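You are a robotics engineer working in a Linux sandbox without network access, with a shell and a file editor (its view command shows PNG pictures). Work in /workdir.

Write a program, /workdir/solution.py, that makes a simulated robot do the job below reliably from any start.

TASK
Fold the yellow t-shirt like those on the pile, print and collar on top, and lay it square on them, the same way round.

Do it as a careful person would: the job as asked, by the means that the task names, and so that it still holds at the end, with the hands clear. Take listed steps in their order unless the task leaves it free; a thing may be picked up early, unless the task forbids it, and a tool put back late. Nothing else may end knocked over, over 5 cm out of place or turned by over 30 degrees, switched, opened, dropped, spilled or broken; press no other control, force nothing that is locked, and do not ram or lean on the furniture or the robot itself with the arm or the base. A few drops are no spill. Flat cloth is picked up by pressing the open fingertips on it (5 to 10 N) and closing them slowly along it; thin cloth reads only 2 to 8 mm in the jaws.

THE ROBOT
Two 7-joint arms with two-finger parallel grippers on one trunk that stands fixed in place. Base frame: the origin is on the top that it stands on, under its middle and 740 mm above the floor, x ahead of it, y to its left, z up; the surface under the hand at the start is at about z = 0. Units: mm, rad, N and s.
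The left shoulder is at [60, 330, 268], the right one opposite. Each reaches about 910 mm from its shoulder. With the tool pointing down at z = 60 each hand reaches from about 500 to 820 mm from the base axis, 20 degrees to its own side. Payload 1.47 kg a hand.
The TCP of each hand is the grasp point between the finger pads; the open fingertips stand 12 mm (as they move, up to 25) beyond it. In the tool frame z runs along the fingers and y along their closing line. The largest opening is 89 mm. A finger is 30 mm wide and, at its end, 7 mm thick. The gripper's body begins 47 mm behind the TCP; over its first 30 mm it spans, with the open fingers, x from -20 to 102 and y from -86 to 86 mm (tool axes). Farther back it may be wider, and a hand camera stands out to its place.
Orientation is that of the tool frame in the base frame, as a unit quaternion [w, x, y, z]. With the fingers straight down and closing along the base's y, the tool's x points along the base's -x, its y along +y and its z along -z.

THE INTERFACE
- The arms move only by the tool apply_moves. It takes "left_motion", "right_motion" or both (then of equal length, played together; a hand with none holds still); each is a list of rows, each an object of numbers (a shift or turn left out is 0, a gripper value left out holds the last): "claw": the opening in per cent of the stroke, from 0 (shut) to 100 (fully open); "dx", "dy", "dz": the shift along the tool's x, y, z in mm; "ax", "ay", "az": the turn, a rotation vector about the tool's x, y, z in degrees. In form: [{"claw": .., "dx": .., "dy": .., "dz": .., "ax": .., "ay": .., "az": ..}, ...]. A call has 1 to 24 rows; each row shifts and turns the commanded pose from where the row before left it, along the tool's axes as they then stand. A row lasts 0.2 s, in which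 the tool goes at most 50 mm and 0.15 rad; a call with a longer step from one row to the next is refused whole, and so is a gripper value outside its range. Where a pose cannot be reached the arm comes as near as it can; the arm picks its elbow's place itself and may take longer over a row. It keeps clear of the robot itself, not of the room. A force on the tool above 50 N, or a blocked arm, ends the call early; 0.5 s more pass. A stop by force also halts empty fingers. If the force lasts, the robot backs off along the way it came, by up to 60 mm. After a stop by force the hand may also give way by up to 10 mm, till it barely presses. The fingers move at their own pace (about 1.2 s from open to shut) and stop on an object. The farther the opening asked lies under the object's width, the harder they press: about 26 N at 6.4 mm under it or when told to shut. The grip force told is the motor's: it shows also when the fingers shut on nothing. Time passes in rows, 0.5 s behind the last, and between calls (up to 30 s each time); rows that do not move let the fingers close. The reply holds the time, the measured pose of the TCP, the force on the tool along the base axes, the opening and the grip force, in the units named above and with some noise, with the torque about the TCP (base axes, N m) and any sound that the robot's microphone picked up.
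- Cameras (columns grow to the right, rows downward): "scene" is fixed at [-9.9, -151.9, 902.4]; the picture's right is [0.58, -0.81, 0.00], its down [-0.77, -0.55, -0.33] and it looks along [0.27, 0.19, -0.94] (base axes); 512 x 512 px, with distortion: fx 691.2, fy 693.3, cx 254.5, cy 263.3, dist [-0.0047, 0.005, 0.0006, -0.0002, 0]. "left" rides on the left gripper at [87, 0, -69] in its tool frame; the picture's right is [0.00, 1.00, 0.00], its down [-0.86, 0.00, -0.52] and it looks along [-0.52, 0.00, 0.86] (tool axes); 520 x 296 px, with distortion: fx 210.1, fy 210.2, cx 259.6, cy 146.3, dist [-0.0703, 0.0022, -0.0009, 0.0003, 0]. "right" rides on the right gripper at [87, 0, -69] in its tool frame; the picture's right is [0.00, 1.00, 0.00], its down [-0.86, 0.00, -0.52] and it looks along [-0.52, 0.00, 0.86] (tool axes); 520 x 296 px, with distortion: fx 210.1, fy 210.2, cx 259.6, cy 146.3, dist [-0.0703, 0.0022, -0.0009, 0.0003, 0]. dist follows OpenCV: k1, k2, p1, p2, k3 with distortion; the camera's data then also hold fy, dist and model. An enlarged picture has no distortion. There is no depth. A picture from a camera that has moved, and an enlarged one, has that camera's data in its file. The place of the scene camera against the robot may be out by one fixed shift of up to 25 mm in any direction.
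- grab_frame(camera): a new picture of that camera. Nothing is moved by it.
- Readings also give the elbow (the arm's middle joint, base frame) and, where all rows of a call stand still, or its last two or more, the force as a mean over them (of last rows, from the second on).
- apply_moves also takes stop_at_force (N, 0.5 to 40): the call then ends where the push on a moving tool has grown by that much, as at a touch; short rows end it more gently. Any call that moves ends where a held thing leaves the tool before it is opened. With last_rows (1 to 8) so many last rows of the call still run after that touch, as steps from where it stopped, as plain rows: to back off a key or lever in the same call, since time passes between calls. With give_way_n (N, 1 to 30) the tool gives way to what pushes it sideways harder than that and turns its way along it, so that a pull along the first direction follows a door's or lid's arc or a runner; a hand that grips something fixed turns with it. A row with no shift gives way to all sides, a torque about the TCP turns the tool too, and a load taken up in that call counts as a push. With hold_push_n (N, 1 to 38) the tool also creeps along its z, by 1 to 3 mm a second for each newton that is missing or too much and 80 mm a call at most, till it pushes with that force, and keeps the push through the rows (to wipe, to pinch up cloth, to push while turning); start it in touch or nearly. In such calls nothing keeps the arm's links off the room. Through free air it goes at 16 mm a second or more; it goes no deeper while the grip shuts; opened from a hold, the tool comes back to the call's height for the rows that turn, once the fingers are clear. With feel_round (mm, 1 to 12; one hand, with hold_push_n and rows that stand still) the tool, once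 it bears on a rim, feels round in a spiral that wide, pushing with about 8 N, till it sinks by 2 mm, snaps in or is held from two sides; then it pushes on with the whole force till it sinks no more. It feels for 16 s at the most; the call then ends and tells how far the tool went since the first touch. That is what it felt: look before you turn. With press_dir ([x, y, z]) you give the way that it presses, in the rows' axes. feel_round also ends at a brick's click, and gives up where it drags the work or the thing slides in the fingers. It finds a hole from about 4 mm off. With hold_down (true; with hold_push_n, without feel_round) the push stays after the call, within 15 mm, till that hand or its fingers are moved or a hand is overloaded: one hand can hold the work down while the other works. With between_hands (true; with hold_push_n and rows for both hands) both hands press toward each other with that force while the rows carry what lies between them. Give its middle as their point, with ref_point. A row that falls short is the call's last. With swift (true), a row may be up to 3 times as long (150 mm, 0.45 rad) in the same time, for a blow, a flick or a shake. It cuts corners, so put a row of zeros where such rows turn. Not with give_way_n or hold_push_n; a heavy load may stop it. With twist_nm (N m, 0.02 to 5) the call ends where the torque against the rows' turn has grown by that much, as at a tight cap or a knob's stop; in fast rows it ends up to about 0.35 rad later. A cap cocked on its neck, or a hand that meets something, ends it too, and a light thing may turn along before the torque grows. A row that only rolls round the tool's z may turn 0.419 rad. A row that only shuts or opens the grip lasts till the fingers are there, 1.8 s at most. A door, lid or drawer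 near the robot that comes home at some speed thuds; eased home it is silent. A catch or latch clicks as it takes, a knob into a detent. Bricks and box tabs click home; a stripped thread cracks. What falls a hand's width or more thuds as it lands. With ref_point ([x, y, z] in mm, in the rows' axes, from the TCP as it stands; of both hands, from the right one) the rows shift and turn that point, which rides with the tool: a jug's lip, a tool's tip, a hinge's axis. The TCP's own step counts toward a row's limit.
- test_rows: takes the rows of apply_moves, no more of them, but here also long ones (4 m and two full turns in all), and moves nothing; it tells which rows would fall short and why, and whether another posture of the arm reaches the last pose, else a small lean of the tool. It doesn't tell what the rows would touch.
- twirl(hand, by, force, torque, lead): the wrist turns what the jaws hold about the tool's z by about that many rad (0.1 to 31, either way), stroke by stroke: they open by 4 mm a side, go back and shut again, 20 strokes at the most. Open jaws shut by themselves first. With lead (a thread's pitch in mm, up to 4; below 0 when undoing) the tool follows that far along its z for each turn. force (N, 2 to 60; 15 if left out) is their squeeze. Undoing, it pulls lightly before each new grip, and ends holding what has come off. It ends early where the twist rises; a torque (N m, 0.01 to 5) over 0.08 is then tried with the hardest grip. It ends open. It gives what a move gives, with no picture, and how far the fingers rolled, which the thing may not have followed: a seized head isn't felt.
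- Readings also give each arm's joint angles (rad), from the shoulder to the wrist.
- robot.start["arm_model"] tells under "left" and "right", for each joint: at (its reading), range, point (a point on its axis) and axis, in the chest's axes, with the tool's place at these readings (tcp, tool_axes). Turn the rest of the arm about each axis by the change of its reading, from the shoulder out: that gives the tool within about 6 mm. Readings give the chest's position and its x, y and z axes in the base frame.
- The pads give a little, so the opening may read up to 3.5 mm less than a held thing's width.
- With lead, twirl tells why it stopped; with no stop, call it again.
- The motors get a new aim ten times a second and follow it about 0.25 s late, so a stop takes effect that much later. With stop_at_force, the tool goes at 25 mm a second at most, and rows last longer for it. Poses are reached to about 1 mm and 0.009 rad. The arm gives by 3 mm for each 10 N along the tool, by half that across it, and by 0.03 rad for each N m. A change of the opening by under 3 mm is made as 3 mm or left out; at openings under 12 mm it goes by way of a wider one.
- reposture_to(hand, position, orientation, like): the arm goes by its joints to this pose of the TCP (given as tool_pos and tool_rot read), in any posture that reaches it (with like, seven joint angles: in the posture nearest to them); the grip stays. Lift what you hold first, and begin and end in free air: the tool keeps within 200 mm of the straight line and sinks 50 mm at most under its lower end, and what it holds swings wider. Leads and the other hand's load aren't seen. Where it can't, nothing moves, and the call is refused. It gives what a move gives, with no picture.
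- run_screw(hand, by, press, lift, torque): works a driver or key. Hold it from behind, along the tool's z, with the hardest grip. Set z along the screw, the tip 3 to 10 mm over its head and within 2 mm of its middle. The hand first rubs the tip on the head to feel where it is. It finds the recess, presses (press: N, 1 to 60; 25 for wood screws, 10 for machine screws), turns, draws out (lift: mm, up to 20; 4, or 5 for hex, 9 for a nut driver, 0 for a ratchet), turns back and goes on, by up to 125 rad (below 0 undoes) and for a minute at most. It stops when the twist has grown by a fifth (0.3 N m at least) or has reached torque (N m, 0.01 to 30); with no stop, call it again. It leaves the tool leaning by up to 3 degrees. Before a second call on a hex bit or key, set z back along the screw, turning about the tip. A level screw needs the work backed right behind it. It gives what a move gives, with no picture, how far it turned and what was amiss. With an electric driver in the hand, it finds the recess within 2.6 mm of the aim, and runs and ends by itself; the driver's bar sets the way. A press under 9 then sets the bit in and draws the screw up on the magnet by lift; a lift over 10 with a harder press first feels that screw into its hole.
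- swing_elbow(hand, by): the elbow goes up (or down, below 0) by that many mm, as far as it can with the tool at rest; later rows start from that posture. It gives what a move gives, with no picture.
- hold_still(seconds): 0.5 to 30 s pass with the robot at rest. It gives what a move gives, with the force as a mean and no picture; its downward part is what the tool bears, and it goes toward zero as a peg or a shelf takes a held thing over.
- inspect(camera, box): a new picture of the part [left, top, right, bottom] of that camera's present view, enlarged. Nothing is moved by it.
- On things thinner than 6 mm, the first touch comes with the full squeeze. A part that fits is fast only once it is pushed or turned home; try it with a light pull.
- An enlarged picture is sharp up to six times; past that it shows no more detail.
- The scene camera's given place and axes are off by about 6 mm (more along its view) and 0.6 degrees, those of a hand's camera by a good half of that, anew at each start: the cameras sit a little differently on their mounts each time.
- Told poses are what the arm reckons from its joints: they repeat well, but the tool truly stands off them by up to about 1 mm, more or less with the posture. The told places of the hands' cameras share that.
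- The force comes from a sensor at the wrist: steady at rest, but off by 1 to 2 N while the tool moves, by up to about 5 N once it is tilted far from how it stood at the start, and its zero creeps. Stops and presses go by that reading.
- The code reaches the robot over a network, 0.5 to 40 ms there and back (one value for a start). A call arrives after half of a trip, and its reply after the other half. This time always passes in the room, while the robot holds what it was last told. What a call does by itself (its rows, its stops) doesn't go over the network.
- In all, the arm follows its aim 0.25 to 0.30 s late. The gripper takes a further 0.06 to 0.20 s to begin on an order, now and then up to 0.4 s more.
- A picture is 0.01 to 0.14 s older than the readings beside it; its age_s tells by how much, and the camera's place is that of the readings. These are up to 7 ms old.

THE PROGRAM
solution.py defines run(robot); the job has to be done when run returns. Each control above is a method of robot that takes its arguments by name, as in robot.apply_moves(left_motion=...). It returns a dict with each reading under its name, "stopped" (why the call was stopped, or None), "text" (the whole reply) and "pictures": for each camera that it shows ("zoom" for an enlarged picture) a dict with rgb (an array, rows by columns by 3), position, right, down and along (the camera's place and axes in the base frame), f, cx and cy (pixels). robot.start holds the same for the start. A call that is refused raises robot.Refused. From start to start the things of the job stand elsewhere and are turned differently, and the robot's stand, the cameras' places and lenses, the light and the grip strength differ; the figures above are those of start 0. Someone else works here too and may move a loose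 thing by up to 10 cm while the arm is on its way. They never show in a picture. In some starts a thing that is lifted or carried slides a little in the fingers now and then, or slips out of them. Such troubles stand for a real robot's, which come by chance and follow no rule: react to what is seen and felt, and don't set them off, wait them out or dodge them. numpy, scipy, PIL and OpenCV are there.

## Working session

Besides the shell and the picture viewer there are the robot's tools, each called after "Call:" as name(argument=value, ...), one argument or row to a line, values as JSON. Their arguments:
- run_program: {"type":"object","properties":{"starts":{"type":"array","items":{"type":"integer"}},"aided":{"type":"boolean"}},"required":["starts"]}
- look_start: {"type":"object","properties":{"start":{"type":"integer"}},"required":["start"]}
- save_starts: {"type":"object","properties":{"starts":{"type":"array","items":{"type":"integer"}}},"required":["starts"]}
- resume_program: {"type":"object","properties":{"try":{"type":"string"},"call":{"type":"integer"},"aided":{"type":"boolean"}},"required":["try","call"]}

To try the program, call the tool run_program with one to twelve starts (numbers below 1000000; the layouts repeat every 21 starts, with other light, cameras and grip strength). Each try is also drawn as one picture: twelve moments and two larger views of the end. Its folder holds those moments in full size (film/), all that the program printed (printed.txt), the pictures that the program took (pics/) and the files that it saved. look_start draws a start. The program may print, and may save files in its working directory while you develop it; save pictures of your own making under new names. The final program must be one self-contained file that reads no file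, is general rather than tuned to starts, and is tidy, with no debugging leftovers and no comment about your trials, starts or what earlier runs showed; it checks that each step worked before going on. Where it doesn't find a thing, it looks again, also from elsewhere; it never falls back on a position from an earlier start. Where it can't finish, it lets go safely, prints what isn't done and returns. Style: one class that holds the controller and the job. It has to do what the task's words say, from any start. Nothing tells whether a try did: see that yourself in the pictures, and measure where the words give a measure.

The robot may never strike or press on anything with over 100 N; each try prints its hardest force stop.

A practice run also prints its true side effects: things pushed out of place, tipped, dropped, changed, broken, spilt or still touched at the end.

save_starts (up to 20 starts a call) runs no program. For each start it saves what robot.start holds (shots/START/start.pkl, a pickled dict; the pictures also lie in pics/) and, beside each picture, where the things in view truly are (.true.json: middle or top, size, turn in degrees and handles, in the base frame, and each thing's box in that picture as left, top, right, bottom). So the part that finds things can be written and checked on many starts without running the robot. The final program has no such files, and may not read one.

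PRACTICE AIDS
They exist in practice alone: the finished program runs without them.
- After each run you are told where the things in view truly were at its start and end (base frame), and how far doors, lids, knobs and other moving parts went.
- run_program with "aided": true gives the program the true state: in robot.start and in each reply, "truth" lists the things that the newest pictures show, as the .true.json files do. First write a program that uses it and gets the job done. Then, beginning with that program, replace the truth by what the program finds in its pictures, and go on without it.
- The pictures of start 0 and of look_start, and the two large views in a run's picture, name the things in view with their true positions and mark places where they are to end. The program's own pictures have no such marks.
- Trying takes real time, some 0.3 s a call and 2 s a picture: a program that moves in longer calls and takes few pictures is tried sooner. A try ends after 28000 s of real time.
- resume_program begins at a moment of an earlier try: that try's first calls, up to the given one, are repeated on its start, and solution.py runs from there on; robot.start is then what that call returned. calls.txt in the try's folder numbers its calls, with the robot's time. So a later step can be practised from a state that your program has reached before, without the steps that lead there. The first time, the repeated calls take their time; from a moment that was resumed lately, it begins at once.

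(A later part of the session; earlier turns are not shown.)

View /workdir/tmp/a.png

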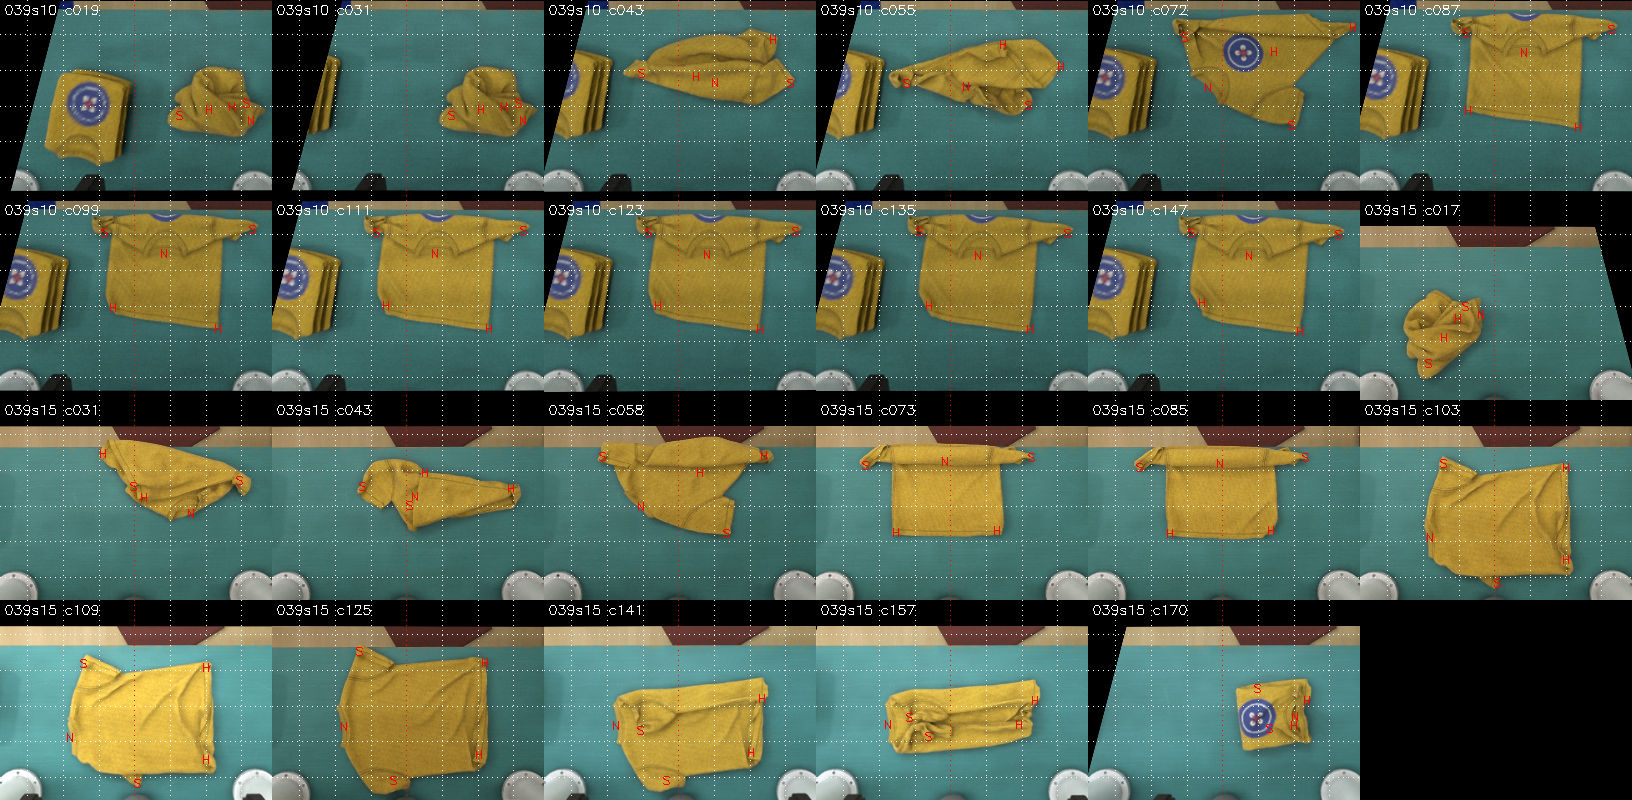

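```bash
cd /workdir; ls; wc -l src/*; cat src/1_head.py src/2_init.py src/3_plan.py
```

```text
dev
pics
runs
shots
solution.py
src
start0
tmp
  163 src/1_head.py
   15 src/2_init.py
  231 src/3_plan.py
  189 src/4_move.py
  259 src/5_see.py
  562 src/6_job.py
 1419 total
"""Spreads a crumpled t-shirt, folds it with two hands and lays it on the pile.

Lengths are in mm and angles in degrees, but for joint angles (rad). A pose is
[x, y, z, yaw, pitch, roll] of the shut fingertips; at zero angles the fingers
point down and the hand's camera is on the far side.
"""
from collections import namedtuple
from contextlib import suppress
from itertools import product

import cv2
import numpy as np
from scipy import ndimage
from scipy.spatial.transform import Rotation

HANDS = ("left", "right")
SIDE = {"left": 1, "right": -1}
OTHER = {"left": "right", "right": "left"}

# The arms. The left one counts joints 1, 3, 5 and 7 the other way round.
SHOULDER = {hand: np.array([60.0, 330.0 * SIDE[hand], 268.0]) for hand in HANDS}
SENSE = {"left": np.array([-1, 1, -1, 1, -1, 1, -1]), "right": np.ones(7)}
LINKS = np.array([[0, 0, 0], [0, 0, 0], [52.5, 0, 293], [-77.5, 0, 342.5],
                  [0, 0, 0], [-76, 0, 0], [0, 0, 247]])
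FLANGE = np.diag([-1.0, -1.0, 1.0])
JOINT_LOW = np.array([-2.5, -1.7, -2.5, 0.9, -2.0, 0.35, -2.8])
JOINT_HIGH = np.array([2.5, 1.8, 2.5, 2.9, 2.0, 2.5, 2.8])
JOINT_MIDDLE = (JOINT_LOW + JOINT_HIGH) / 2
FINGER, STROKE = 25.0, 89.0
UP = np.eye(6)[2]

# Balls that cover an arm: link, centre in that link's axes, radius.
BALLS = np.array([
    [2, 0, 0, 0, 78], [2, 0, 0, 110, 60], [2, 10, 0, 205, 58], [3, 0, 0, 0, 62],
    [3, -60, 0, 85, 55], [3, -77, 0, 170, 48], [3, -77, 0, 255, 50], [5, 0, 0, 0, 55],
    [6, 0, 0, 0, 50], [6, 0, 0, 65, 46], [6, 0, 20, 130, 42], [6, 0, -20, 130, 42],
    [6, 0, 42, 188, 24], [6, 0, -42, 188, 24], [6, -50, 0, 140, 24], [6, -85, 0, 175, 26]])
RADII = BALLS[:, 4].astype(np.float32)
WRIST = 7

# Upright things on the table (x, y, radius, height) and how far the arms may swing.
COLUMNS = np.array([[60, 330, 64, 200], [60, -330, 64, 200], [5, 0, 52, 260], [-25, 0, 22, 900]])
REAR_LIMIT, FRONT_LIMIT, SIDE_ROOM, TABLE_DEPTH = -150.0, 665.0, 250.0, 730.0

# The tool orientations among which a path is chosen.
YAWS = np.arange(-180, 181, 15.0)
PITCHES = np.arange(-60, 61, 12.0)
ROLLS = np.arange(-36, 37, 12.0)

# Strains: what is sought in placing things, what a plan may have, and where a move is given up.
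EASY, BEARABLE, TOO_MUCH = 0.45, 0.8, 1.3

# The grid on which pictures are laid flat.
CELL = 2.0
ORIGIN = np.array([0.0, -960.0])
GRID = (360, 1060)

# The shirt: its length, the width of its body, and the cloth that a fold's bend takes up.
SHIRT_LENGTH, SHIRT_WIDTH = 425.0, 318.0
SIDE_BEND, MIDDLE_BEND = 18.0, 30.0

# How often the job is begun anew before it is given up, and the moves to spread the shirt each time.
ROUNDS, SPREAD_MOVES = 4, 18

# Jaws that read less than this hold no cloth.
THINNEST = 1.2

# Where along the folded strip its edges are measured.
ROWS = np.arange(30.0, 390.0, 10.0)

# A point of a route: the fingertips' place, the heading of the closing line and
# the horizontal direction of the fingers, each with its weight. A firm closing
# line (1 or more) is also kept level.
Way = namedtuple("Way", "tip jaws firm lean bias", defaults=(0.0, 0.0, (0.0, 0.0), 1.0))
Plan = namedtuple("Plan", "cost strain paths")
Pile = namedtuple("Pile", "centre collar length width top mark", defaults=((0.0, 0.0),))
Cloth = namedtuple("Cloth", "points outline printed")
Lie = namedtuple("Lie", "origin axis")
Packet = namedtuple("Packet", "lie picks length")


class Mishap(Exception):
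    """A step did not work out."""


class Miss(Mishap):
    """The fingers shut beside the cloth, which lies much as before."""


def unit(angle):
    return np.array([np.cos(np.radians(angle)), np.sin(np.radians(angle))])


def heading(vector):
    vector = np.asarray(vector)
    return np.degrees(np.arctan2(vector[..., 1], vector[..., 0]))


def wrap(angle, span=360.0):
    return (angle + span / 2) % span - span / 2


def length(vector):
    return np.sqrt(np.sum(np.square(vector), axis=-1))


def direction(vector):
    return vector / (length(vector)[..., None] + 1e-9)


def across(vector):
    return np.array([-vector[1], vector[0]])


def above(point, z):
    return np.array([point[0], point[1], z], float)


def excess(amount):
    return np.square(np.maximum(amount, 0))


def spin(axis, angle):
    """Rotation matrices about one coordinate axis; angle in rad."""
    first, second = (axis + 1) % 3, (axis + 2) % 3
    matrix = np.zeros(np.shape(angle) + (3, 3))
    matrix[..., axis, axis] = 1
    matrix[..., first, first] = matrix[..., second, second] = np.cos(angle)
    matrix[..., second, first] = np.sin(angle)
    matrix[..., first, second] = -matrix[..., second, first]
    return matrix


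def tool_frame(pose):
    """The TCP and the tool's axes of a pose."""
    yaw, pitch, roll = np.moveaxis(np.radians(pose[..., 3:]), -1, 0)
    axes = spin(2, yaw) @ spin(1, pitch) @ spin(0, roll + np.pi)
    return pose[..., :3] - FINGER * axes[..., 2], axes


def local(lie, points):
    """Points as seen from the middle of the hem: toward the collar, and to the left of that."""
    return (points - lie.origin) @ np.array([lie.axis, across(lie.axis)]).T


def placed(lie, along, aside):
    return lie.origin + along * lie.axis + aside * across(lie.axis)


def pile_lie(pile):
    return Lie(pile.centre, unit(pile.collar))


def pile_corners(pile, margin=0.0):
    return np.array([placed(pile_lie(pile), a * (pile.length / 2 + margin), b * (pile.width / 2 + margin))
                     for a, b in ((1, 1), (1, -1), (-1, -1), (-1, 1))])


def pile_distance(pile, points):
    """How far points lie outside the pile's outline."""
    return length(np.maximum(abs(local(pile_lie(pile), points)) - [pile.length / 2, pile.width / 2], 0))


class ShirtFolder:
    """The controller of both arms, and the job."""

    def __init__(self, robot):
        self.robot = robot
        self.now = robot.hold_still(seconds=0.5)
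        self.aim = {hand: self.measured(hand) for hand in HANDS}
        self.cells = ORIGIN + CELL * np.moveaxis(np.indices(GRID), 0, -1)
        self.far, self.ends = 600.0, (-400.0, 600.0)
        self.pile = None
        self.home = None
        self.spot = np.array([330.0, 0.0])
        self.holding = set()
        self.stacked = False

    # ------------------------------------------------------------------ kinematics

    @staticmethod
    def chain(hand, joints):
        """The place and the axes of each link, and the TCP."""
        axes, place = np.eye(3), SHOULDER[hand] + np.zeros(joints.shape[:-1] + (3,))
        places, turns = [], []
        for index, link in enumerate(LINKS):
            axes = axes @ spin(2 - index % 2, joints[..., index])
            places.append(place)
            turns.append(axes)
            place = place + axes @ link
        return places, turns, place

    def balls(self, hand, joints):
        places, turns, _ = self.chain(hand, joints)
        return np.stack([places[link] + turns[link] @ np.array(centre, float)
                         for link, *centre, _ in BALLS], axis=-2).astype(np.float32)

    @staticmethod
    def upright_posture(hand, pose):
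        """Joint angles with the elbow straight up, and how far the wrist falls short."""
        tcp, axes = tool_frame(pose)
        along = axes[..., 2]
        hub = tcp - LINKS[6, 2] * along - SHOULDER[hand]
        upper, fore = length(LINKS[2]), length(LINKS[3])
        upper_kink, fore_kink = np.arctan2(LINKS[2:4, 0], LINKS[2:4, 2])
        forearm, wrist = hub * [1, 1, 0], hub
        for _ in range(5):
            before = wrist
            wrist = hub + LINKS[5, 0] * direction(forearm - along * np.sum(forearm * along, -1)[..., None])
            span = length(wrist)
            swing = np.arctan2(wrist[..., 1], wrist[..., 0])
            bend = np.arccos(np.clip((span ** 2 - upper ** 2 - fore ** 2) / (2 * upper * fore), -1, 1))
            rise = np.arccos(np.clip((upper ** 2 + span ** 2 - fore ** 2) / (2 * upper * span), -1, 1))
            shoulder = np.arctan2(length(wrist[..., :2]), wrist[..., 2]) - rise - upper_kink
            elbow = bend + upper_kink - fore_kink
            frame = spin(2, swing) @ spin(1, shoulder + elbow)
            forearm = frame[..., 2]
        rest = np.swapaxes(frame, -1, -2) @ axes @ FLANGE
        twist = swing - np.radians(pose[..., 3])
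        twist = twist + wrap(np.arctan2(rest[..., 2, 1], -rest[..., 2, 0]) - twist, 2 * np.pi)
        joints = np.stack([swing, shoulder, 0 * swing, elbow, np.arctan2(rest[..., 1, 2], rest[..., 0, 2]),
                           np.arccos(np.clip(rest[..., 2, 2], -1, 1)), twist], axis=-1)
        return joints, np.maximum(span - upper - fore, 0) + length(wrist - before)

    def track(self, hand, joints, poses):
        """The joint angles through which the arm's own controller follows poses."""
        states = []
        for tcp, axes in zip(*tool_frame(poses)):
            for _ in range(2):
                places, turns, now = self.chain(hand, joints)
                miss = axes @ FLANGE @ turns[6].T
                miss = np.r_[(tcp - now) / 300, (miss - miss.T)[[2, 0, 1], [1, 2, 0]] / 2]
                pins = np.array([turn[:, 2 - index % 2] for index, turn in enumerate(turns)])
                rates = np.hstack([np.cross(pins, now - places) / 300, pins])
                step = rates @ np.linalg.solve(rates.T @ rates + 1e-4 * np.eye(6), miss)
                joints = joints + np.clip(step, -0.3, 0.3)
            states.append(joints)
        return np.array(states)

    # -------------------------------------------------------------------- planning

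    def strain(self, joints, balls, short, pile):
        """Zero well inside all limits, about one at a joint's end or at a touch."""
        x, y, z = np.moveaxis(balls, -1, 0)
        gaps = [x - min(REAR_LIMIT, self.far - TABLE_DEPTH), FRONT_LIMIT - x, z + 8,
                y - self.ends[0] + SIDE_ROOM, self.ends[1] + SIDE_ROOM - y]
        for *place, radius, height in COLUMNS:
            aside = np.maximum(np.hypot(x - place[0], y - place[1]) - radius, 0)
            gaps.append(np.hypot(aside, np.maximum(z - height, 0)))
            gaps[-1][..., :2] = 1e3
        if pile is not None:
            gaps.append(np.hypot(pile_distance(pile, balls[..., :2]), np.maximum(z - pile.top, 0)) + 8)
        room = excess(1 - (np.min(gaps, axis=0) - RADII) / 25).max(-1)
        own = self.clash(balls[..., WRIST:, :], RADII[WRIST:], balls[..., :2, :], RADII[:2] - 20)
        ends = excess(np.maximum(JOINT_LOW - joints, joints - JOINT_HIGH) / 0.25).sum(-1)
        return room + own + ends + excess(short / 6)

    @staticmethod
    def clash(balls, radii, others, other_radii):
        squares = (np.sum(balls ** 2, -1)[..., None] + np.sum(others ** 2, -1)[..., None, :]
                   - 2 * balls @ np.swapaxes(others, -1, -2))
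        gaps = np.sqrt(np.maximum(squares, 0)) - radii[:, None] - other_radii
        return excess(1 - gaps.min(axis=(-1, -2)) / 30)

    def options(self, hand, route, pile):
        """All orientations at each point of a route, with their costs and the arm's balls."""
        poses, costs = [], []
        for way in route:
            outward = heading(way.tip - SHOULDER[hand])
            yaws = outward + wrap(way.jaws - outward, 15) + YAWS
            angles = np.stack(np.meshgrid(yaws, PITCHES, ROLLS, indexing="ij"), axis=-1)
            pose = np.concatenate([np.broadcast_to(way.tip, angles.shape), angles], axis=-1)
            cost = 12 * way.firm * np.cos(np.radians(angles[..., 0] - way.jaws)) ** 2
            cost += 3 * way.bias * length(tool_frame(pose)[1][..., :2, 2] - way.lean) ** 2
            if way.firm >= 1:
                cost += 1e3 * (angles[..., 2] != 0) + 3 * excess((abs(angles[..., 1]) - 24) / 12)
            poses.append(pose)
            costs.append(cost)
        poses = np.array(poses)
        joints, short = self.upright_posture(hand, poses)
        balls = self.balls(hand, joints)
        return poses, np.array(costs) + 10 * self.strain(joints, balls, short, pile), balls

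    @staticmethod
    def cheapest(poses, costs):
        """The cheapest sequence of orientations: its cost and its indices."""
        def turning(step, axis):
            before, after = (np.moveaxis(poses[k, ..., 3 + axis], axis, 0)[:, 0, 0] for k in (step - 1, step))
            way = length(poses[step, 0, 0, 0, :3] - poses[step - 1, 0, 0, 0, :3])
            return (after[:, None] - before) ** 2 * (0.02, 0.05, 0.05)[axis] / (way + 30)

        totals = [costs[0]]
        for step in range(1, len(poses)):
            total = totals[-1]
            for axis in range(3):
                total = (np.moveaxis(total, axis, -1)[..., None, :] + turning(step, axis)).min(-1)
                total = np.moveaxis(total, -1, axis)
            totals.append(total + costs[step])
        picks = [np.unravel_index(totals[-1].argmin(), totals[-1].shape)]
        for step in range(len(poses) - 1, 0, -1):
            total = totals[step - 1] + sum(np.ix_(*[turning(step, axis)[picks[0][axis]] for axis in range(3)]))
            picks.insert(0, np.unravel_index(total.argmin(), total.shape))
        return totals[-1].min(), (np.arange(len(poses)), *np.transpose(picks))

    @staticmethod
    def subdivide(paths, pace):
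        """Cuts paths of equal length into steps that one row can make."""
        poses = np.array(list(paths.values()))
        parts = [poses[:, :1]]
        for start, end in zip(np.moveaxis(poses[:, :-1], 1, 0), np.moveaxis(poses[:, 1:], 1, 0)):
            change = end - start
            turn = np.hypot(abs(change[:, 3]) + abs(change[:, 5]) * 0.9, change[:, 4]).max()
            turn = max(turn, np.hypot(change[:, 3], abs(change[:, 4]) + abs(change[:, 5])).max())
            count = int(max(length(change[:, :3]).max() / pace, turn / 8.0, 0.01) + 0.999)
            parts.append(start[:, None] + change[:, None] * np.arange(1, count + 1)[:, None] / count)
        return dict(zip(paths, np.concatenate(parts, axis=1)))

    @staticmethod
    def part_way(start, end, share):
        return end._replace(tip=start.tip + share * (end.tip - start.tip), firm=min(start.firm, end.firm),
                            jaws=start.jaws + share * wrap(end.jaws - start.jaws, 180))

    def plan(self, stages, pile):
        """Chooses the orientations for stages, each a list of points {hand: Way}.

        An arm that has no part in them is taken to rest.
        """
        points, cuts = [], []
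        for stage in stages:
            for point in stage:
                last = points[-1] if points else point
                count = int(max(length(point[hand].tip - last[hand].tip) for hand in point) / 125) + 1
                points += [{hand: self.part_way(last[hand], way, step / count) for hand, way in point.items()}
                           for step in range(1, count)] + [point]
            cuts.append(len(points))
        hands = list(points[0])
        options = {hand: self.options(hand, [point[hand] for point in points], pile) for hand in hands}
        taken = {hand: self.balls(hand, self.upright_posture(hand, self.rest_pose(hand))[0])[None]
                 for hand in HANDS}
        paths, cost = {}, {}
        for hand in hands * len(hands):
            poses, costs, balls = options[hand]
            costs = costs.copy()
            if OTHER[hand] in paths or len(hands) == 1:
                others = np.broadcast_to(taken[OTHER[hand]], (len(poses), len(BALLS), 3))
                for here, mine, other in zip(costs, balls, others):
                    likely = here < here.min() + 15
                    here[~likely] += 100
                    here[likely] += 10 * self.clash(mine[likely], RADII, other, RADII)
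            cost[hand], picks = self.cheapest(poses, costs)
            paths[hand], taken[hand] = poses[picks], balls[picks]
        strain = 0.0
        for hand, poses in self.subdivide(paths, 50).items():
            joints, short = self.upright_posture(hand, poses)
            taken[hand] = self.balls(hand, joints)
            strain = np.maximum(strain, self.strain(joints, taken[hand], short, pile))
        strain = np.maximum(strain, self.clash(taken["left"], RADII, taken["right"], RADII)).max()
        parts = [{hand: path[start:end] for hand, path in paths.items()} for start, end in zip([0] + cuts, cuts)]
        return Plan(sum(cost.values()) + 10 * strain, strain, parts)

    def best_plan(self, choices, pile):
        """The first easy plan among the choices, else the cheapest bearable one."""
        plans = []
        for stages in choices:
            plans.append(self.plan(stages, pile))
            if plans[-1].strain < 0.2 and plans[-1].cost < 10:
                break
        plans = [plan for plan in plans if plan.strain < BEARABLE]
        if not plans:
            raise Mishap("the arms cannot reach")
        return min(plans, key=lambda plan: plan.cost).paths

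    @staticmethod
    def rest_pose(hand):
        return np.array([400.0, 440.0 * SIDE[hand], 260.0, 0.0, 0.0, 0.0])

    @staticmethod
    def pair(centre, z, line, span, jaws=(90, 90), firm=0.1, lean=(0.0, 0.0), bias=1.0):
        """Both hands on a level line, which heads from the right one to the left one."""
        return {hand: Way(above(centre + SIDE[hand] * span / 2 * unit(line), z), line + turn, firm, lean, bias)
                for hand, turn in zip(HANDS, jaws)}

    def wheel(self, centres, z, lines, span, jaws):
        """Both hands going from one centre to another while their line turns."""
        count = int(max(abs(lines[1] - lines[0]) / 30, length(centres[1] - centres[0]) / 125)) + 2
        return [self.pair(centre, z, line, span, jaws)
                for centre, line in zip(np.linspace(*centres, count), np.linspace(*lines, count))]

    @staticmethod
    def approach(spots, z=0.0):
        """The two points of a pinch: a hover and the spots {hand: (place, closing line)}."""
        middle = np.mean([place for place, _ in spots.values()], axis=0)
        hover = {}
        for hand, (place, jaws) in spots.items():
            reach = place + direction(place - middle) * max(125 - length(place - middle), 0) - SHOULDER[hand][:2]
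            over = SHOULDER[hand][:2] + direction(reach) * np.clip(length(reach), 230, 730)
            hover[hand] = Way(above(over, z + 110), jaws, 0.3)
        return [hover, {hand: Way(above(place, z), jaws, 1.0) for hand, (place, jaws) in spots.items()}]

    @staticmethod
    def leaving(point, away=(0.0, 0.0), rise=35.0):
        """The two points by which opened fingers draw up and off the cloth."""
        return [{hand: way._replace(tip=way.tip + above(away, rise)) for hand, way in point.items()},
                {hand: Way(way.tip + above(away, 100), way.jaws, bias=0.3) for hand, way in point.items()}]

    @staticmethod
    def shifted(paths, shifts):
        return {hand: path + np.r_[shifts[hand], 0, 0, 0, 0] for hand, path in paths.items()}
```

```bash
cd /workdir; cat src/4_move.py
```

```text
    # ---------------------------------------------------------------------- moving

    def measured(self, hand, yaw_near=0.0):
        w, *vector = self.now[hand + "_tool_rot"]
        turn = Rotation.from_quat([*vector, w])
        yaw, pitch, roll = turn.as_euler("ZYX", degrees=True)
        tip = np.array(self.now[hand + "_tool_pos"]) + turn.apply([0, 0, FINGER])
        return np.array([*tip, yaw_near + wrap(yaw - yaw_near), pitch, wrap(roll - 180)])

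    def joints(self, hand):
        return np.array(self.now[hand + "_joint angles"]) * SENSE[hand]

    def command(self, name, **arguments):
        try:
            self.now = getattr(self.robot, name)(**arguments)
        except self.robot.Refused as refusal:
            raise Mishap(f"{name} was refused: {refusal}") from refusal

    def play(self, paths, **options):
        """One call of rows, from each path's first pose to its last."""
        motions = {}
        for hand, poses in paths.items():
            tcp, axes = tool_frame(poses)
            back = np.swapaxes(axes[:-1], -1, -2)
            shifts = (back @ np.diff(tcp, axis=0)[..., None])[..., 0]
            turns = Rotation.from_matrix(back @ axes[1:]).as_rotvec(degrees=True)
            motions[hand + "_motion"] = [dict(zip(("dx", "dy", "dz", "ax", "ay", "az"), row))
                                         for row in np.hstack([shifts, turns]).tolist()]
        self.command("apply_moves", **motions, **options)
        missed = False
        for hand, poses in paths.items():
            reached = self.measured(hand, poses[-1, 3])
            off = length(reached[:3] - poses[-1, :3]) > 20
            self.aim[hand] = reached if off or self.now["stopped"] else poses[-1]
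            missed |= off
        if any(self.now[hand + "_opening"] < THINNEST for hand in self.holding):
            raise Mishap("the cloth slipped out")
        if (self.now["stopped"] or missed) and "stop_at_force" not in options:
            raise Mishap(self.now["stopped"] or "a hand fell short")

    def foresee(self, paths):
        """How many of the poses the arms can follow before an elbow is due to be raised, whose, and the strains."""
        joints = {hand: self.joints(hand)[None] for hand in HANDS}
        for hand, poses in paths.items():
            joints[hand] = self.track(hand, self.joints(hand), poses)
        balls = {hand: self.balls(hand, joints[hand]) for hand in HANDS}
        count, bent, strains = min(len(next(iter(paths.values()))) - 1, 24), None, 0.0
        for hand, poses in paths.items():
            upright = self.upright_posture(hand, poses)[0]
            ideal = self.balls(hand, upright)
            strain, least = (self.strain(state, mine, 0, None) + self.clash(mine, RADII, balls[OTHER[hand]], RADII)
                             for state, mine in ((joints[hand], balls[hand]), (upright, ideal)))
            worse = (strain > least + 0.3) | (abs(joints[hand][:, 2]) > 1.2)
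            drifted = length(self.chain(hand, (joints[hand] + upright) / 2)[2] - tool_frame(poses)[0]) > 14
            due = (worse | drifted & (worse.any() | (poses[:, 2] > 150)))[1:count + 1]
            if due.any():
                count, bent = int(due.argmax()), hand
            strains = np.maximum(strains, strain)
        return count, bent, strains

    def raise_elbow(self, hand):
        """Puts a drifted elbow straight up again, if there is room for the swing."""
        swing = self.balls(hand, np.linspace(self.joints(hand), self.upright_posture(hand, self.aim[hand])[0], 8))
        if self.strain(JOINT_MIDDLE, swing, 0, None).max() < 1:
            with suppress(Mishap):
                self.reposture(hand, self.aim[hand])

    def settle(self, seconds):
        """Readies the arms for laying, and lets the hanging cloth come to rest."""
        for hand in HANDS:
            if abs(self.joints(hand)[2]) > 0.3:
                self.raise_elbow(hand)
        self.command("hold_still", seconds=seconds)

    def glide(self, paths, pace=45.0, **options):
        """Moves the hands together through poses, raising an elbow again where it has drifted."""
        for hand, path in paths.items():
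            self.aim[hand] = self.aim[hand] + [0, 0, 0, 360 * round((path[0][3] - self.aim[hand][3]) / 360), 0, 0]
        paths = self.subdivide({hand: np.vstack([self.aim[hand], path]) for hand, path in paths.items()}, pace)
        done, raised = 0, set()
        while done < len(next(iter(paths.values()))) - 1:
            count, bent, strains = self.foresee({hand: path[done:] for hand, path in paths.items()})
            if not count and (bent in raised or abs(self.joints(bent)[2]) < 0.1):
                count, bent = min(len(strains) - 1, 3), None
            if strains[:count + 1].max() > max(TOO_MUCH, strains[0] + 0.05):
                raise Mishap("an arm has no room")
            if not count:
                self.raise_elbow(bent)
                raised.add(bent)
                continue
            self.play({hand: path[done:done + count + 1] for hand, path in paths.items()}, **options)
            if self.now["stopped"]:
                return
            done, raised = done + count, set()

    def set_claws(self, hands, claw):
        hands = [hand for hand in hands if abs(self.now[hand + "_opening"] - STROKE * claw / 100) > 4]
        if hands:
            self.command("apply_moves", **{hand + "_motion": [{"claw": float(claw)}] for hand in hands})

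    def reposture(self, hand, pose):
        """Takes a hand to a pose by its joints, with the elbow straight up."""
        tcp, axes = tool_frame(pose)
        *vector, w = Rotation.from_matrix(axes).as_quat().tolist()
        self.command("reposture_to", hand=hand, position=tcp.tolist(), orientation=[w, *vector],
                     like=(self.upright_posture(hand, pose)[0] * SENSE[hand]).tolist())
        self.aim[hand] = self.measured(hand, pose[3])
        if self.now["stopped"]:
            raise Mishap(self.now["stopped"])

    def travel(self, hand, pose):
        """Takes an empty hand to a pose, by way of its rest if something is in the way."""
        if length(self.aim[hand][:3] - pose[:3]) < 2 and length(wrap(self.aim[hand][3:] - pose[3:])) < 2:
            return
        rest = self.rest_pose(hand)
        way = self.balls(hand, np.linspace(self.joints(hand), self.upright_posture(hand, pose)[0], 12))
        strain = self.strain(JOINT_MIDDLE, way, 0, self.pile)
        if strain.max() > max(strain[0], strain[-1]) + 0.3 and not np.allclose(pose, rest):
            self.reposture(hand, rest)
        self.reposture(hand, pose)

    def rest(self, hands=HANDS):
        for hand in sorted(hands, key=lambda hand: -SIDE[hand] * self.aim[hand][1]):
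            self.travel(hand, self.rest_pose(hand))

    def hover(self, paths, claw):
        """Takes the hands to the first poses of their paths; a hand without one rests."""
        order = sorted(paths, key=lambda hand: length(self.aim[hand][:3] - self.rest_pose(hand)[:3]) < 10)
        self.rest([OTHER[order[0]]])
        for hand in order:
            self.travel(hand, paths[hand][0])
        self.set_claws(paths, claw)

    def pinch(self, paths, claw=45, pinned=None, depth=0.0):
        """Presses the open fingertips on the cloth at the paths' ends and shuts them.

        The finger on the side that pinned points to stays in its place, so that the cloth does too.
        On cloth of some depth the hand tilts, so that the other finger scrapes up the lowest layer.
        """
        self.hover(paths, claw)
        signs = {hand: 0 if pinned is None else np.sign(tool_frame(path[-1])[1][:2, 1] @ pinned)
                 for hand, path in paths.items()}
        slope = depth / 24
        self.glide({hand: path[-1] + np.outer([45, 9 + 2 * depth + 15 * abs(np.sin(np.radians(path[-1, 4])))], UP)
                    - [0, 0, 0, 0, 0, signs[hand] * np.degrees(slope)] for hand, path in paths.items()})
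        claws = np.array([claw, claw, 0] if pinned is None else [claw, *np.linspace(claw, 15, 5), 0], float)
        steps = -np.diff(claws, prepend=claw) * STROKE / 100
        rows = list(zip(claws.tolist(), (steps / 2).tolist(), (0.6 * slope * steps * (claws > 20)).tolist()))
        motions = {hand + "_motion": [{"claw": now, "dy": float(sign * dy), "dz": dz} for now, dy, dz in rows]
                   for hand, sign in signs.items()}
        self.command("apply_moves", **motions, hold_push_n=7.0)
        for hand in paths:
            self.aim[hand] = self.measured(hand, self.aim[hand][3]) - 3.5 * UP
        self.holding = set(paths)
        if any(self.now[hand + "_opening"] < THINNEST for hand in paths):
            self.release()
            raise Miss("the fingers missed the cloth")

    def release(self, retreat=None, claw=40, keep=()):
        """Opens the fingers and draws them off the cloth, straight up if no way is given."""
        hands, self.holding = sorted(self.holding - set(keep)), set(keep)
        self.command("apply_moves", **{hand + "_motion": [{"claw": float(claw)}] * 3 for hand in hands})
        with suppress(Mishap):
            self.glide(retreat or {hand: [self.aim[hand] + 80 * UP] for hand in hands})

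    def set_down(self, goal):
        """Lets the shirt hang from one hand, carries it to a place and lowers it in a heap."""
        hand = max(self.holding, key=lambda hand: self.now[hand + "_opening"])
        if len(self.holding) > 1:
            self.release(keep=[hand])
        self.rest([OTHER[hand]])
        start = np.array([min(390.0, self.far - 130), self.aim[hand][1]])
        points = [{hand: Way(above(*point), bias=0.4)} for point in ((start, 520), (goal, 520), (goal, 70))]
        carry, retreat = self.best_plan([[points, self.leaving(points[-1])]], self.pile)
        self.glide({hand: [self.aim[hand] + max(200 - self.aim[hand][2], 0) * UP]})
        self.reposture(hand, carry[hand][0])
        self.glide(carry)
        self.release(retreat)
        self.spot, self.stacked = goal, False

    def recover(self):
        """Lets go of whatever the hands still hold, low over the free part of the table."""
        tips = np.array([self.aim[hand][:3] for hand in self.holding if self.now[hand + "_opening"] >= THINNEST])
        with suppress(Mishap):
            if len(tips) and (tips[:, 2].max() > 150 or self.stacked):
                self.set_down(self.work_centre())
        if self.holding:
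            self.release()
```

```bash
cd /workdir; cat src/5_see.py
```

```text
    # ---------------------------------------------------------------------- seeing

    @staticmethod
    def project(picture, points):
        offset = points - np.array(picture["position"])
        depth = np.maximum(offset @ picture["along"], 1.0)
        x, y = offset @ picture["right"] / depth, offset @ picture["down"] / depth
        if "dist" in picture:
            square = np.minimum(x * x + y * y, 3.0)
            gain = 1 + picture["dist"][0] * square + picture["dist"][1] * square ** 2
            x, y = x * gain, y * gain
        return np.stack([picture["cx"] + picture["f"] * x, picture["cy"] + picture.get("fy", picture["f"]) * y], -1)

    def colours(self, view, z):
        """Masks on the table's grid, for things at height z: yellow cloth, blue print, table.

        Of the pictures in a view, a later one counts wherever it shows the place.
        """
        flat = np.zeros(GRID + (3,), np.float32)
        for picture in view:
            pixels = self.project(picture, np.dstack([self.cells, np.full(GRID, z)])).astype(np.float32)
            shown = ((pixels > 1) & (pixels < np.array(picture["rgb"].shape[1::-1]) - 2)).all(-1)
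            flat[shown] = cv2.remap(cv2.GaussianBlur(picture["rgb"], (0, 0), 0.7), pixels, None, cv2.INTER_LINEAR)[shown]
        red, green, blue = np.moveaxis(flat, -1, 0)
        yellow = (green > 1.6 * blue) & (red > 0.9 * green) & (red < 1.7 * green) & (red > 40)
        printed = (blue > 1.25 * green) & (red > 0.72 * green) & (blue > 45)
        table = (green > 1.22 * red) & (blue > 1.1 * red) & (blue < 1.35 * green) & (green > 35)
        x, y = np.moveaxis(self.cells, -1, 0)
        inside = (x < self.far + 20) & (y > self.ends[0] - 20) & (y < self.ends[1] + 20)
        return yellow & inside, ndimage.binary_opening(printed & inside), table

    @staticmethod
    def blobs(mask, least):
        """The connected parts of a mask with at least that area, the largest first."""
        labels, _ = ndimage.label(mask)
        areas = np.bincount(labels.ravel())[1:] * CELL ** 2
        return [labels == index + 1 for index in np.argsort(-areas) if areas[index] >= least]

    @staticmethod
    def solid(yellow, printed):
        mask = ndimage.binary_closing(yellow | printed, iterations=2)
        return ndimage.binary_opening(ndimage.binary_fill_holes(mask), iterations=1)

    def snap(self, hand, target):
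        """A view from a hand's camera: its whole picture, and the part round a target enlarged."""
        wide = self.robot.grab_frame(camera=hand)["pictures"][hand]
        size = np.array(wide["rgb"].shape[1::-1])
        corner = np.clip(self.project(wide, target) - 0.3 * size, 0, 0.4 * size)
        box = np.r_[corner, corner + 0.6 * size].astype(int).tolist()
        return [wide, self.robot.inspect(camera=hand, box=box)["pictures"]["zoom"]]

    def look(self, target, ahead, height):
        """Brings a hand's camera over a target, or somewhat ahead of it. Returns the hand and its view."""
        choices = []
        for hand in HANDS:
            poses = np.array([[0, 0, 0, yaw, pitch, 0] for yaw in YAWS for pitch in (-12, -18, -24)], float)
            poses[:, :3] = above(target + [ahead, 0, 0], height) - tool_frame(poses)[1] @ [87, 0, -69 - FINGER]
            joints, short = self.upright_posture(hand, poses)
            balls = self.balls(hand, joints)
            other = self.balls(OTHER[hand], self.upright_posture(OTHER[hand], self.rest_pose(OTHER[hand]))[0])
            costs = 10 * (self.strain(joints, balls, short, self.pile) + self.clash(balls, RADII, other, RADII))
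            costs += abs(poses[:, 3]) / 30 - poses[:, 4] / 12 - SIDE[hand] * target[1] / 2000
            choices.append((costs.min(), hand, poses[costs.argmin()]))
        _, hand, pose = min(choices, key=lambda choice: choice[0])
        self.hover({hand: [pose]}, 100)
        return hand, self.snap(hand, target)

    def survey(self):
        """Measures the table with both cameras. Returns where prints and yellow things lie."""
        for hand in sorted(HANDS, key=lambda hand: -SIDE[hand] * self.aim[hand][1]):
            self.travel(hand, np.array([450.0, 220.0 * SIDE[hand], 460.0, 0.0, -20.0, 0.0]))
        self.set_claws(HANDS, 0)
        views = [[self.robot.grab_frame(camera=hand)["pictures"][hand]] for hand in HANDS]
        table = np.logical_or(*[self.colours(view, 0.0)[2] for view in views])
        table = self.cells[self.blobs(ndimage.binary_opening(table, iterations=3), 0)[0]]
        self.ends = tuple(np.percentile(table[:, 1], [0.1, 99.9]))
        self.far = np.median([table[abs(table[:, 1] - y) < 20, 0].max() for y in np.arange(-300, 301, 50)])
        prints, things = [], []
        for view in views:
            yellow, printed, _ = self.colours(view, 45.0)
            prints += [self.cells[blob] for blob in self.blobs(ndimage.binary_closing(printed, iterations=4), 1200)]
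            things += [self.cells[blob] for blob in self.blobs(self.solid(yellow, printed), 9000)]
        return [[points.mean(0) for points in sorted(found, key=len, reverse=True)] for found in (prints, things)]

    def print_centre(self, view, z, near):
        """The middle of the print that lies nearest to a place."""
        printed = ndimage.binary_closing(self.colours(view, z)[1], iterations=3)
        centres = [self.cells[blob].mean(0) for blob in self.blobs(ndimage.binary_fill_holes(printed), 4000)]
        return min(centres, key=lambda centre: length(centre - near), default=None)

    def fit_pile(self, view, top, near):
        """The folded shirt whose print lies nearest to a place, or None."""
        mark = self.print_centre(view, top, near)
        if mark is None:
            return None
        mask = self.solid(*self.colours(view, top)[:2]) & (length(self.cells - mark) < 230)
        cores = [self.cells[blob] for blob in self.blobs(ndimage.binary_opening(mask, iterations=8), 20000)]
        if not cores:
            return None
        core = min(cores, key=lambda points: length(points - mark).min())
        centre, size, angle = cv2.minAreaRect(core.astype(np.float32))
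        collar = max(angle + np.arange(0, 360, 90), key=lambda turn: unit(turn) @ (centre - mark))
        lie = Lie(np.array(centre), unit(collar))
        points = local(lie, self.cells[mask])
        points = points[(abs(points) < abs(local(lie, core)).max(0) + 14).all(1)]
        low, high = np.percentile(points, [0.1, 99.9], axis=0)
        if len(points) * CELL ** 2 < 0.82 * np.prod(high - low) or not 150 < min(size) < max(size) < 290:
            return None
        middle = (low + high) / 2
        return Pile(placed(lie, *middle), wrap(collar), *(high - low + CELL), top, local(lie, mark) - middle)

    def measure_pile(self, near, top=None):
        """Looks at the pile from straight above; without a top, also from aside for its height."""
        for _ in range(3):
            hand, view = self.look(above(near, top or 50), 0, 470.0)
            if top is None:
                self.glide({hand: [self.aim[hand] + [40, -110 * SIDE[hand], 0, 0, 0, 0]]})
                top = self.triangulate(view, self.snap(hand, above(near, 50)), near)
            pile = self.fit_pile(view, top, near) if top is not None else None
            if pile is None or length(pile.centre - near) < 70:
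                return pile
            near = pile.centre
        return pile

    def triangulate(self, first, second, near):
        """The height of a print that two views show."""
        z = 50.0
        marks = [self.print_centre(view, z, near) for view in (first, second)]
        if marks[0] is None or marks[1] is None:
            return None
        slopes = [(np.array(view[0]["position"][:2]) - mark) / (view[0]["position"][2] - z)
                  for view, mark in zip((first, second), marks)]
        apart = slopes[0] - slopes[1]
        z += (marks[1] - marks[0]) @ apart / (apart @ apart)
        return z if 5 < z < 200 else None

    def find_pile(self):
        """Finds the pile and the shirt anywhere on the table."""
        for _ in range(2):
            prints, things = self.survey()
            for near in prints[:3] + things[:3]:
                pile = self.measure_pile(near)
                if pile is not None:
                    self.pile = pile
                    self.spot = next((thing for thing in things if pile_distance(pile, thing) > 60), self.spot)
                    return
        raise Mishap("the pile is not in sight")

    def check_pile(self):
        pile = self.measure_pile(self.pile.centre, self.pile.top)
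        if pile is None:
            self.find_pile()
        else:
            self.pile = pile

    def cloth_in(self, view):
        """The loose shirt in a view, or None."""
        yellow, printed, _ = self.colours(view, 5.0)
        eye = np.array(view[0]["position"])
        corners = pile_corners(self.pile, 12)
        corners = np.vstack([corners, eye[:2] + (corners - eye[:2]) * (eye[2] - 5) / (eye[2] - self.pile.top)])
        hidden = np.zeros(GRID, np.uint8)
        cv2.fillConvexPoly(hidden, cv2.convexHull(((corners - ORIGIN) / CELL)[:, ::-1].astype(np.int32)), 1)
        found = self.blobs(self.solid(yellow, printed) & (hidden == 0), 12000)
        if not found:
            return None
        contours, _ = cv2.findContours(found[0].astype(np.uint8), cv2.RETR_EXTERNAL, cv2.CHAIN_APPROX_NONE)
        outline = ORIGIN + CELL * max(contours, key=len)[:, 0, ::-1]
        return Cloth(self.cells[found[0]], outline, self.cells[printed & found[0]])

    def see_shirt(self):
        """Looks at the shirt from above, searching for it if need be, and sees that the pile is in its place."""
        for attempt in range(5):
            over = above([self.middle_line(), np.clip(self.spot[1], -520, 520)], 0)
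            view = self.look(over, 90, 590.0)[1]
            expected = placed(pile_lie(self.pile), *self.pile.mark)
            mark = self.print_centre(view, self.pile.top, expected)
            if not attempt and mark is not None and 40 < length(mark - expected) < 130:
                self.check_pile()
            cloth = self.cloth_in(view)
            if cloth is None:
                self.find_pile()
                continue
            self.spot = (cloth.outline.min(0) + cloth.outline.max(0)) / 2
            if abs(self.spot[1] - over[1]) < 130 or attempt > 2:
                return cloth
        raise Mishap("the shirt is not in sight")

    # ---------------------------------------------------------------------- shapes

    def nip(self, cloth, tip, reach=36.0):
        """Where to pinch a corner of the cloth, and the closing line across it."""
        points = cloth.points[cloth.points[:, 0] < self.far - 8]
        distances = length(points - tip)
        place = points[distances < distances.min() + reach].mean(0)
        inward = points[distances < distances.min() + 2 * reach].mean(0) - place
        return place, heading(inward) + 90

    @staticmethod
    def far_ends(cloth):
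        """The two points of the outline that lie farthest apart, the left one first."""
        hull = cv2.convexHull(cloth.outline.astype(np.float32))[:, 0].astype(float)
        distances = length(hull[:, None] - hull)
        return sorted(hull[list(np.unravel_index(distances.argmax(), distances.shape))], key=lambda end: -end[1])

    def find_hem(self, cloth):
        """The hem's right and left corner, seen toward the collar, if the hem lies free."""
        corners = cv2.approxPolyDP(cloth.outline.astype(np.float32), 4.0, True)[:, 0].astype(float)
        best, least = None, 0.16
        for right, left in product(corners, repeat=2):
            if not 0.6 < length(left - right) / SHIRT_WIDTH < 1.08:
                continue
            lie = self.hem_lie([right, left])
            along, aside = local(lie, cloth.points).T
            low, high = self.edges(lie, cloth, 30, 60)
            if along.min() < -20 or not 0.86 < (high - low) / SHIRT_WIDTH < 1.08:
                continue
            inside = (along > -6) & (abs(aside - (low + high) / 2) < (high - low) / 2 + 4 + 0.15 * along)
            stray = np.sum((along < 150) & ~inside) / 150
            unfilled = [max(1 - np.sum(inside & (along > 0) & (along < depth)) * CELL ** 2 / (depth * (high - low)), 0)
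                        for depth in (40, 150)]
            misfit = 3 * stray * CELL ** 2 / (high - low) + 0.5 * unfilled[0] + unfilled[1] + np.mean(along < -3)
            if misfit < least:
                best, least = [placed(lie, 0, low), placed(lie, 0, high)], misfit
        return best

    @staticmethod
    def edges(lie, cloth, start, end):
        """The right and the left edge of the cloth between two distances from the hem."""
        along, aside = local(lie, cloth.points).T
        band = aside[(along >= start) & (along < end)]
        return np.array([band.min(), band.max()]) if len(band) else np.zeros(2)

    @staticmethod
    def top_edge(lie, cloth, asides):
        along, aside = local(lie, cloth.points).T
        return np.array([along[abs(aside - at) < 3].max(initial=-50) for at in asides])

    @staticmethod
    def hem_lie(hem):
        return Lie(np.mean(hem, axis=0), -across(direction(hem[1] - hem[0])))

    def spread_lie(self, cloth, hem):
        """The middle line of a shirt that lies spread from hem to collar, else None."""
        lie = self.hem_lie(hem)
        sides = np.array([self.edges(lie, cloth, start, start + 20) for start in range(20, 200, 20)])
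        slope, offset = np.polyfit(np.arange(30, 200, 20), sides.mean(1), 1)
        guess = offset + slope * 300
        top = self.top_edge(lie, cloth, guess + np.arange(-150, 151, 3))
        lopsided = [np.std(top[at:at + 35] - top[at:at - 35:-1]) for at in range(35, 66)]
        neck = guess + 3 * (np.argmin(lopsided) - 15)
        origin = placed(lie, 0, offset)
        lie = Lie(origin, direction(placed(lie, SHIRT_LENGTH, (2 * neck + guess) / 3) - origin))
        top = self.top_edge(lie, cloth, [-115, -55, 55, 115]) / SHIRT_LENGTH
        halves = np.array([self.edges(lie, cloth, start, start + 20) for start in range(20, 340, 20)]) * [-1, 1]
        if (top > [0.87, 0.95, 0.95, 0.87]).all() and top.max() < 1.06 and halves.min() > 0.41 * SHIRT_WIDTH:
            return lie
        return None
```

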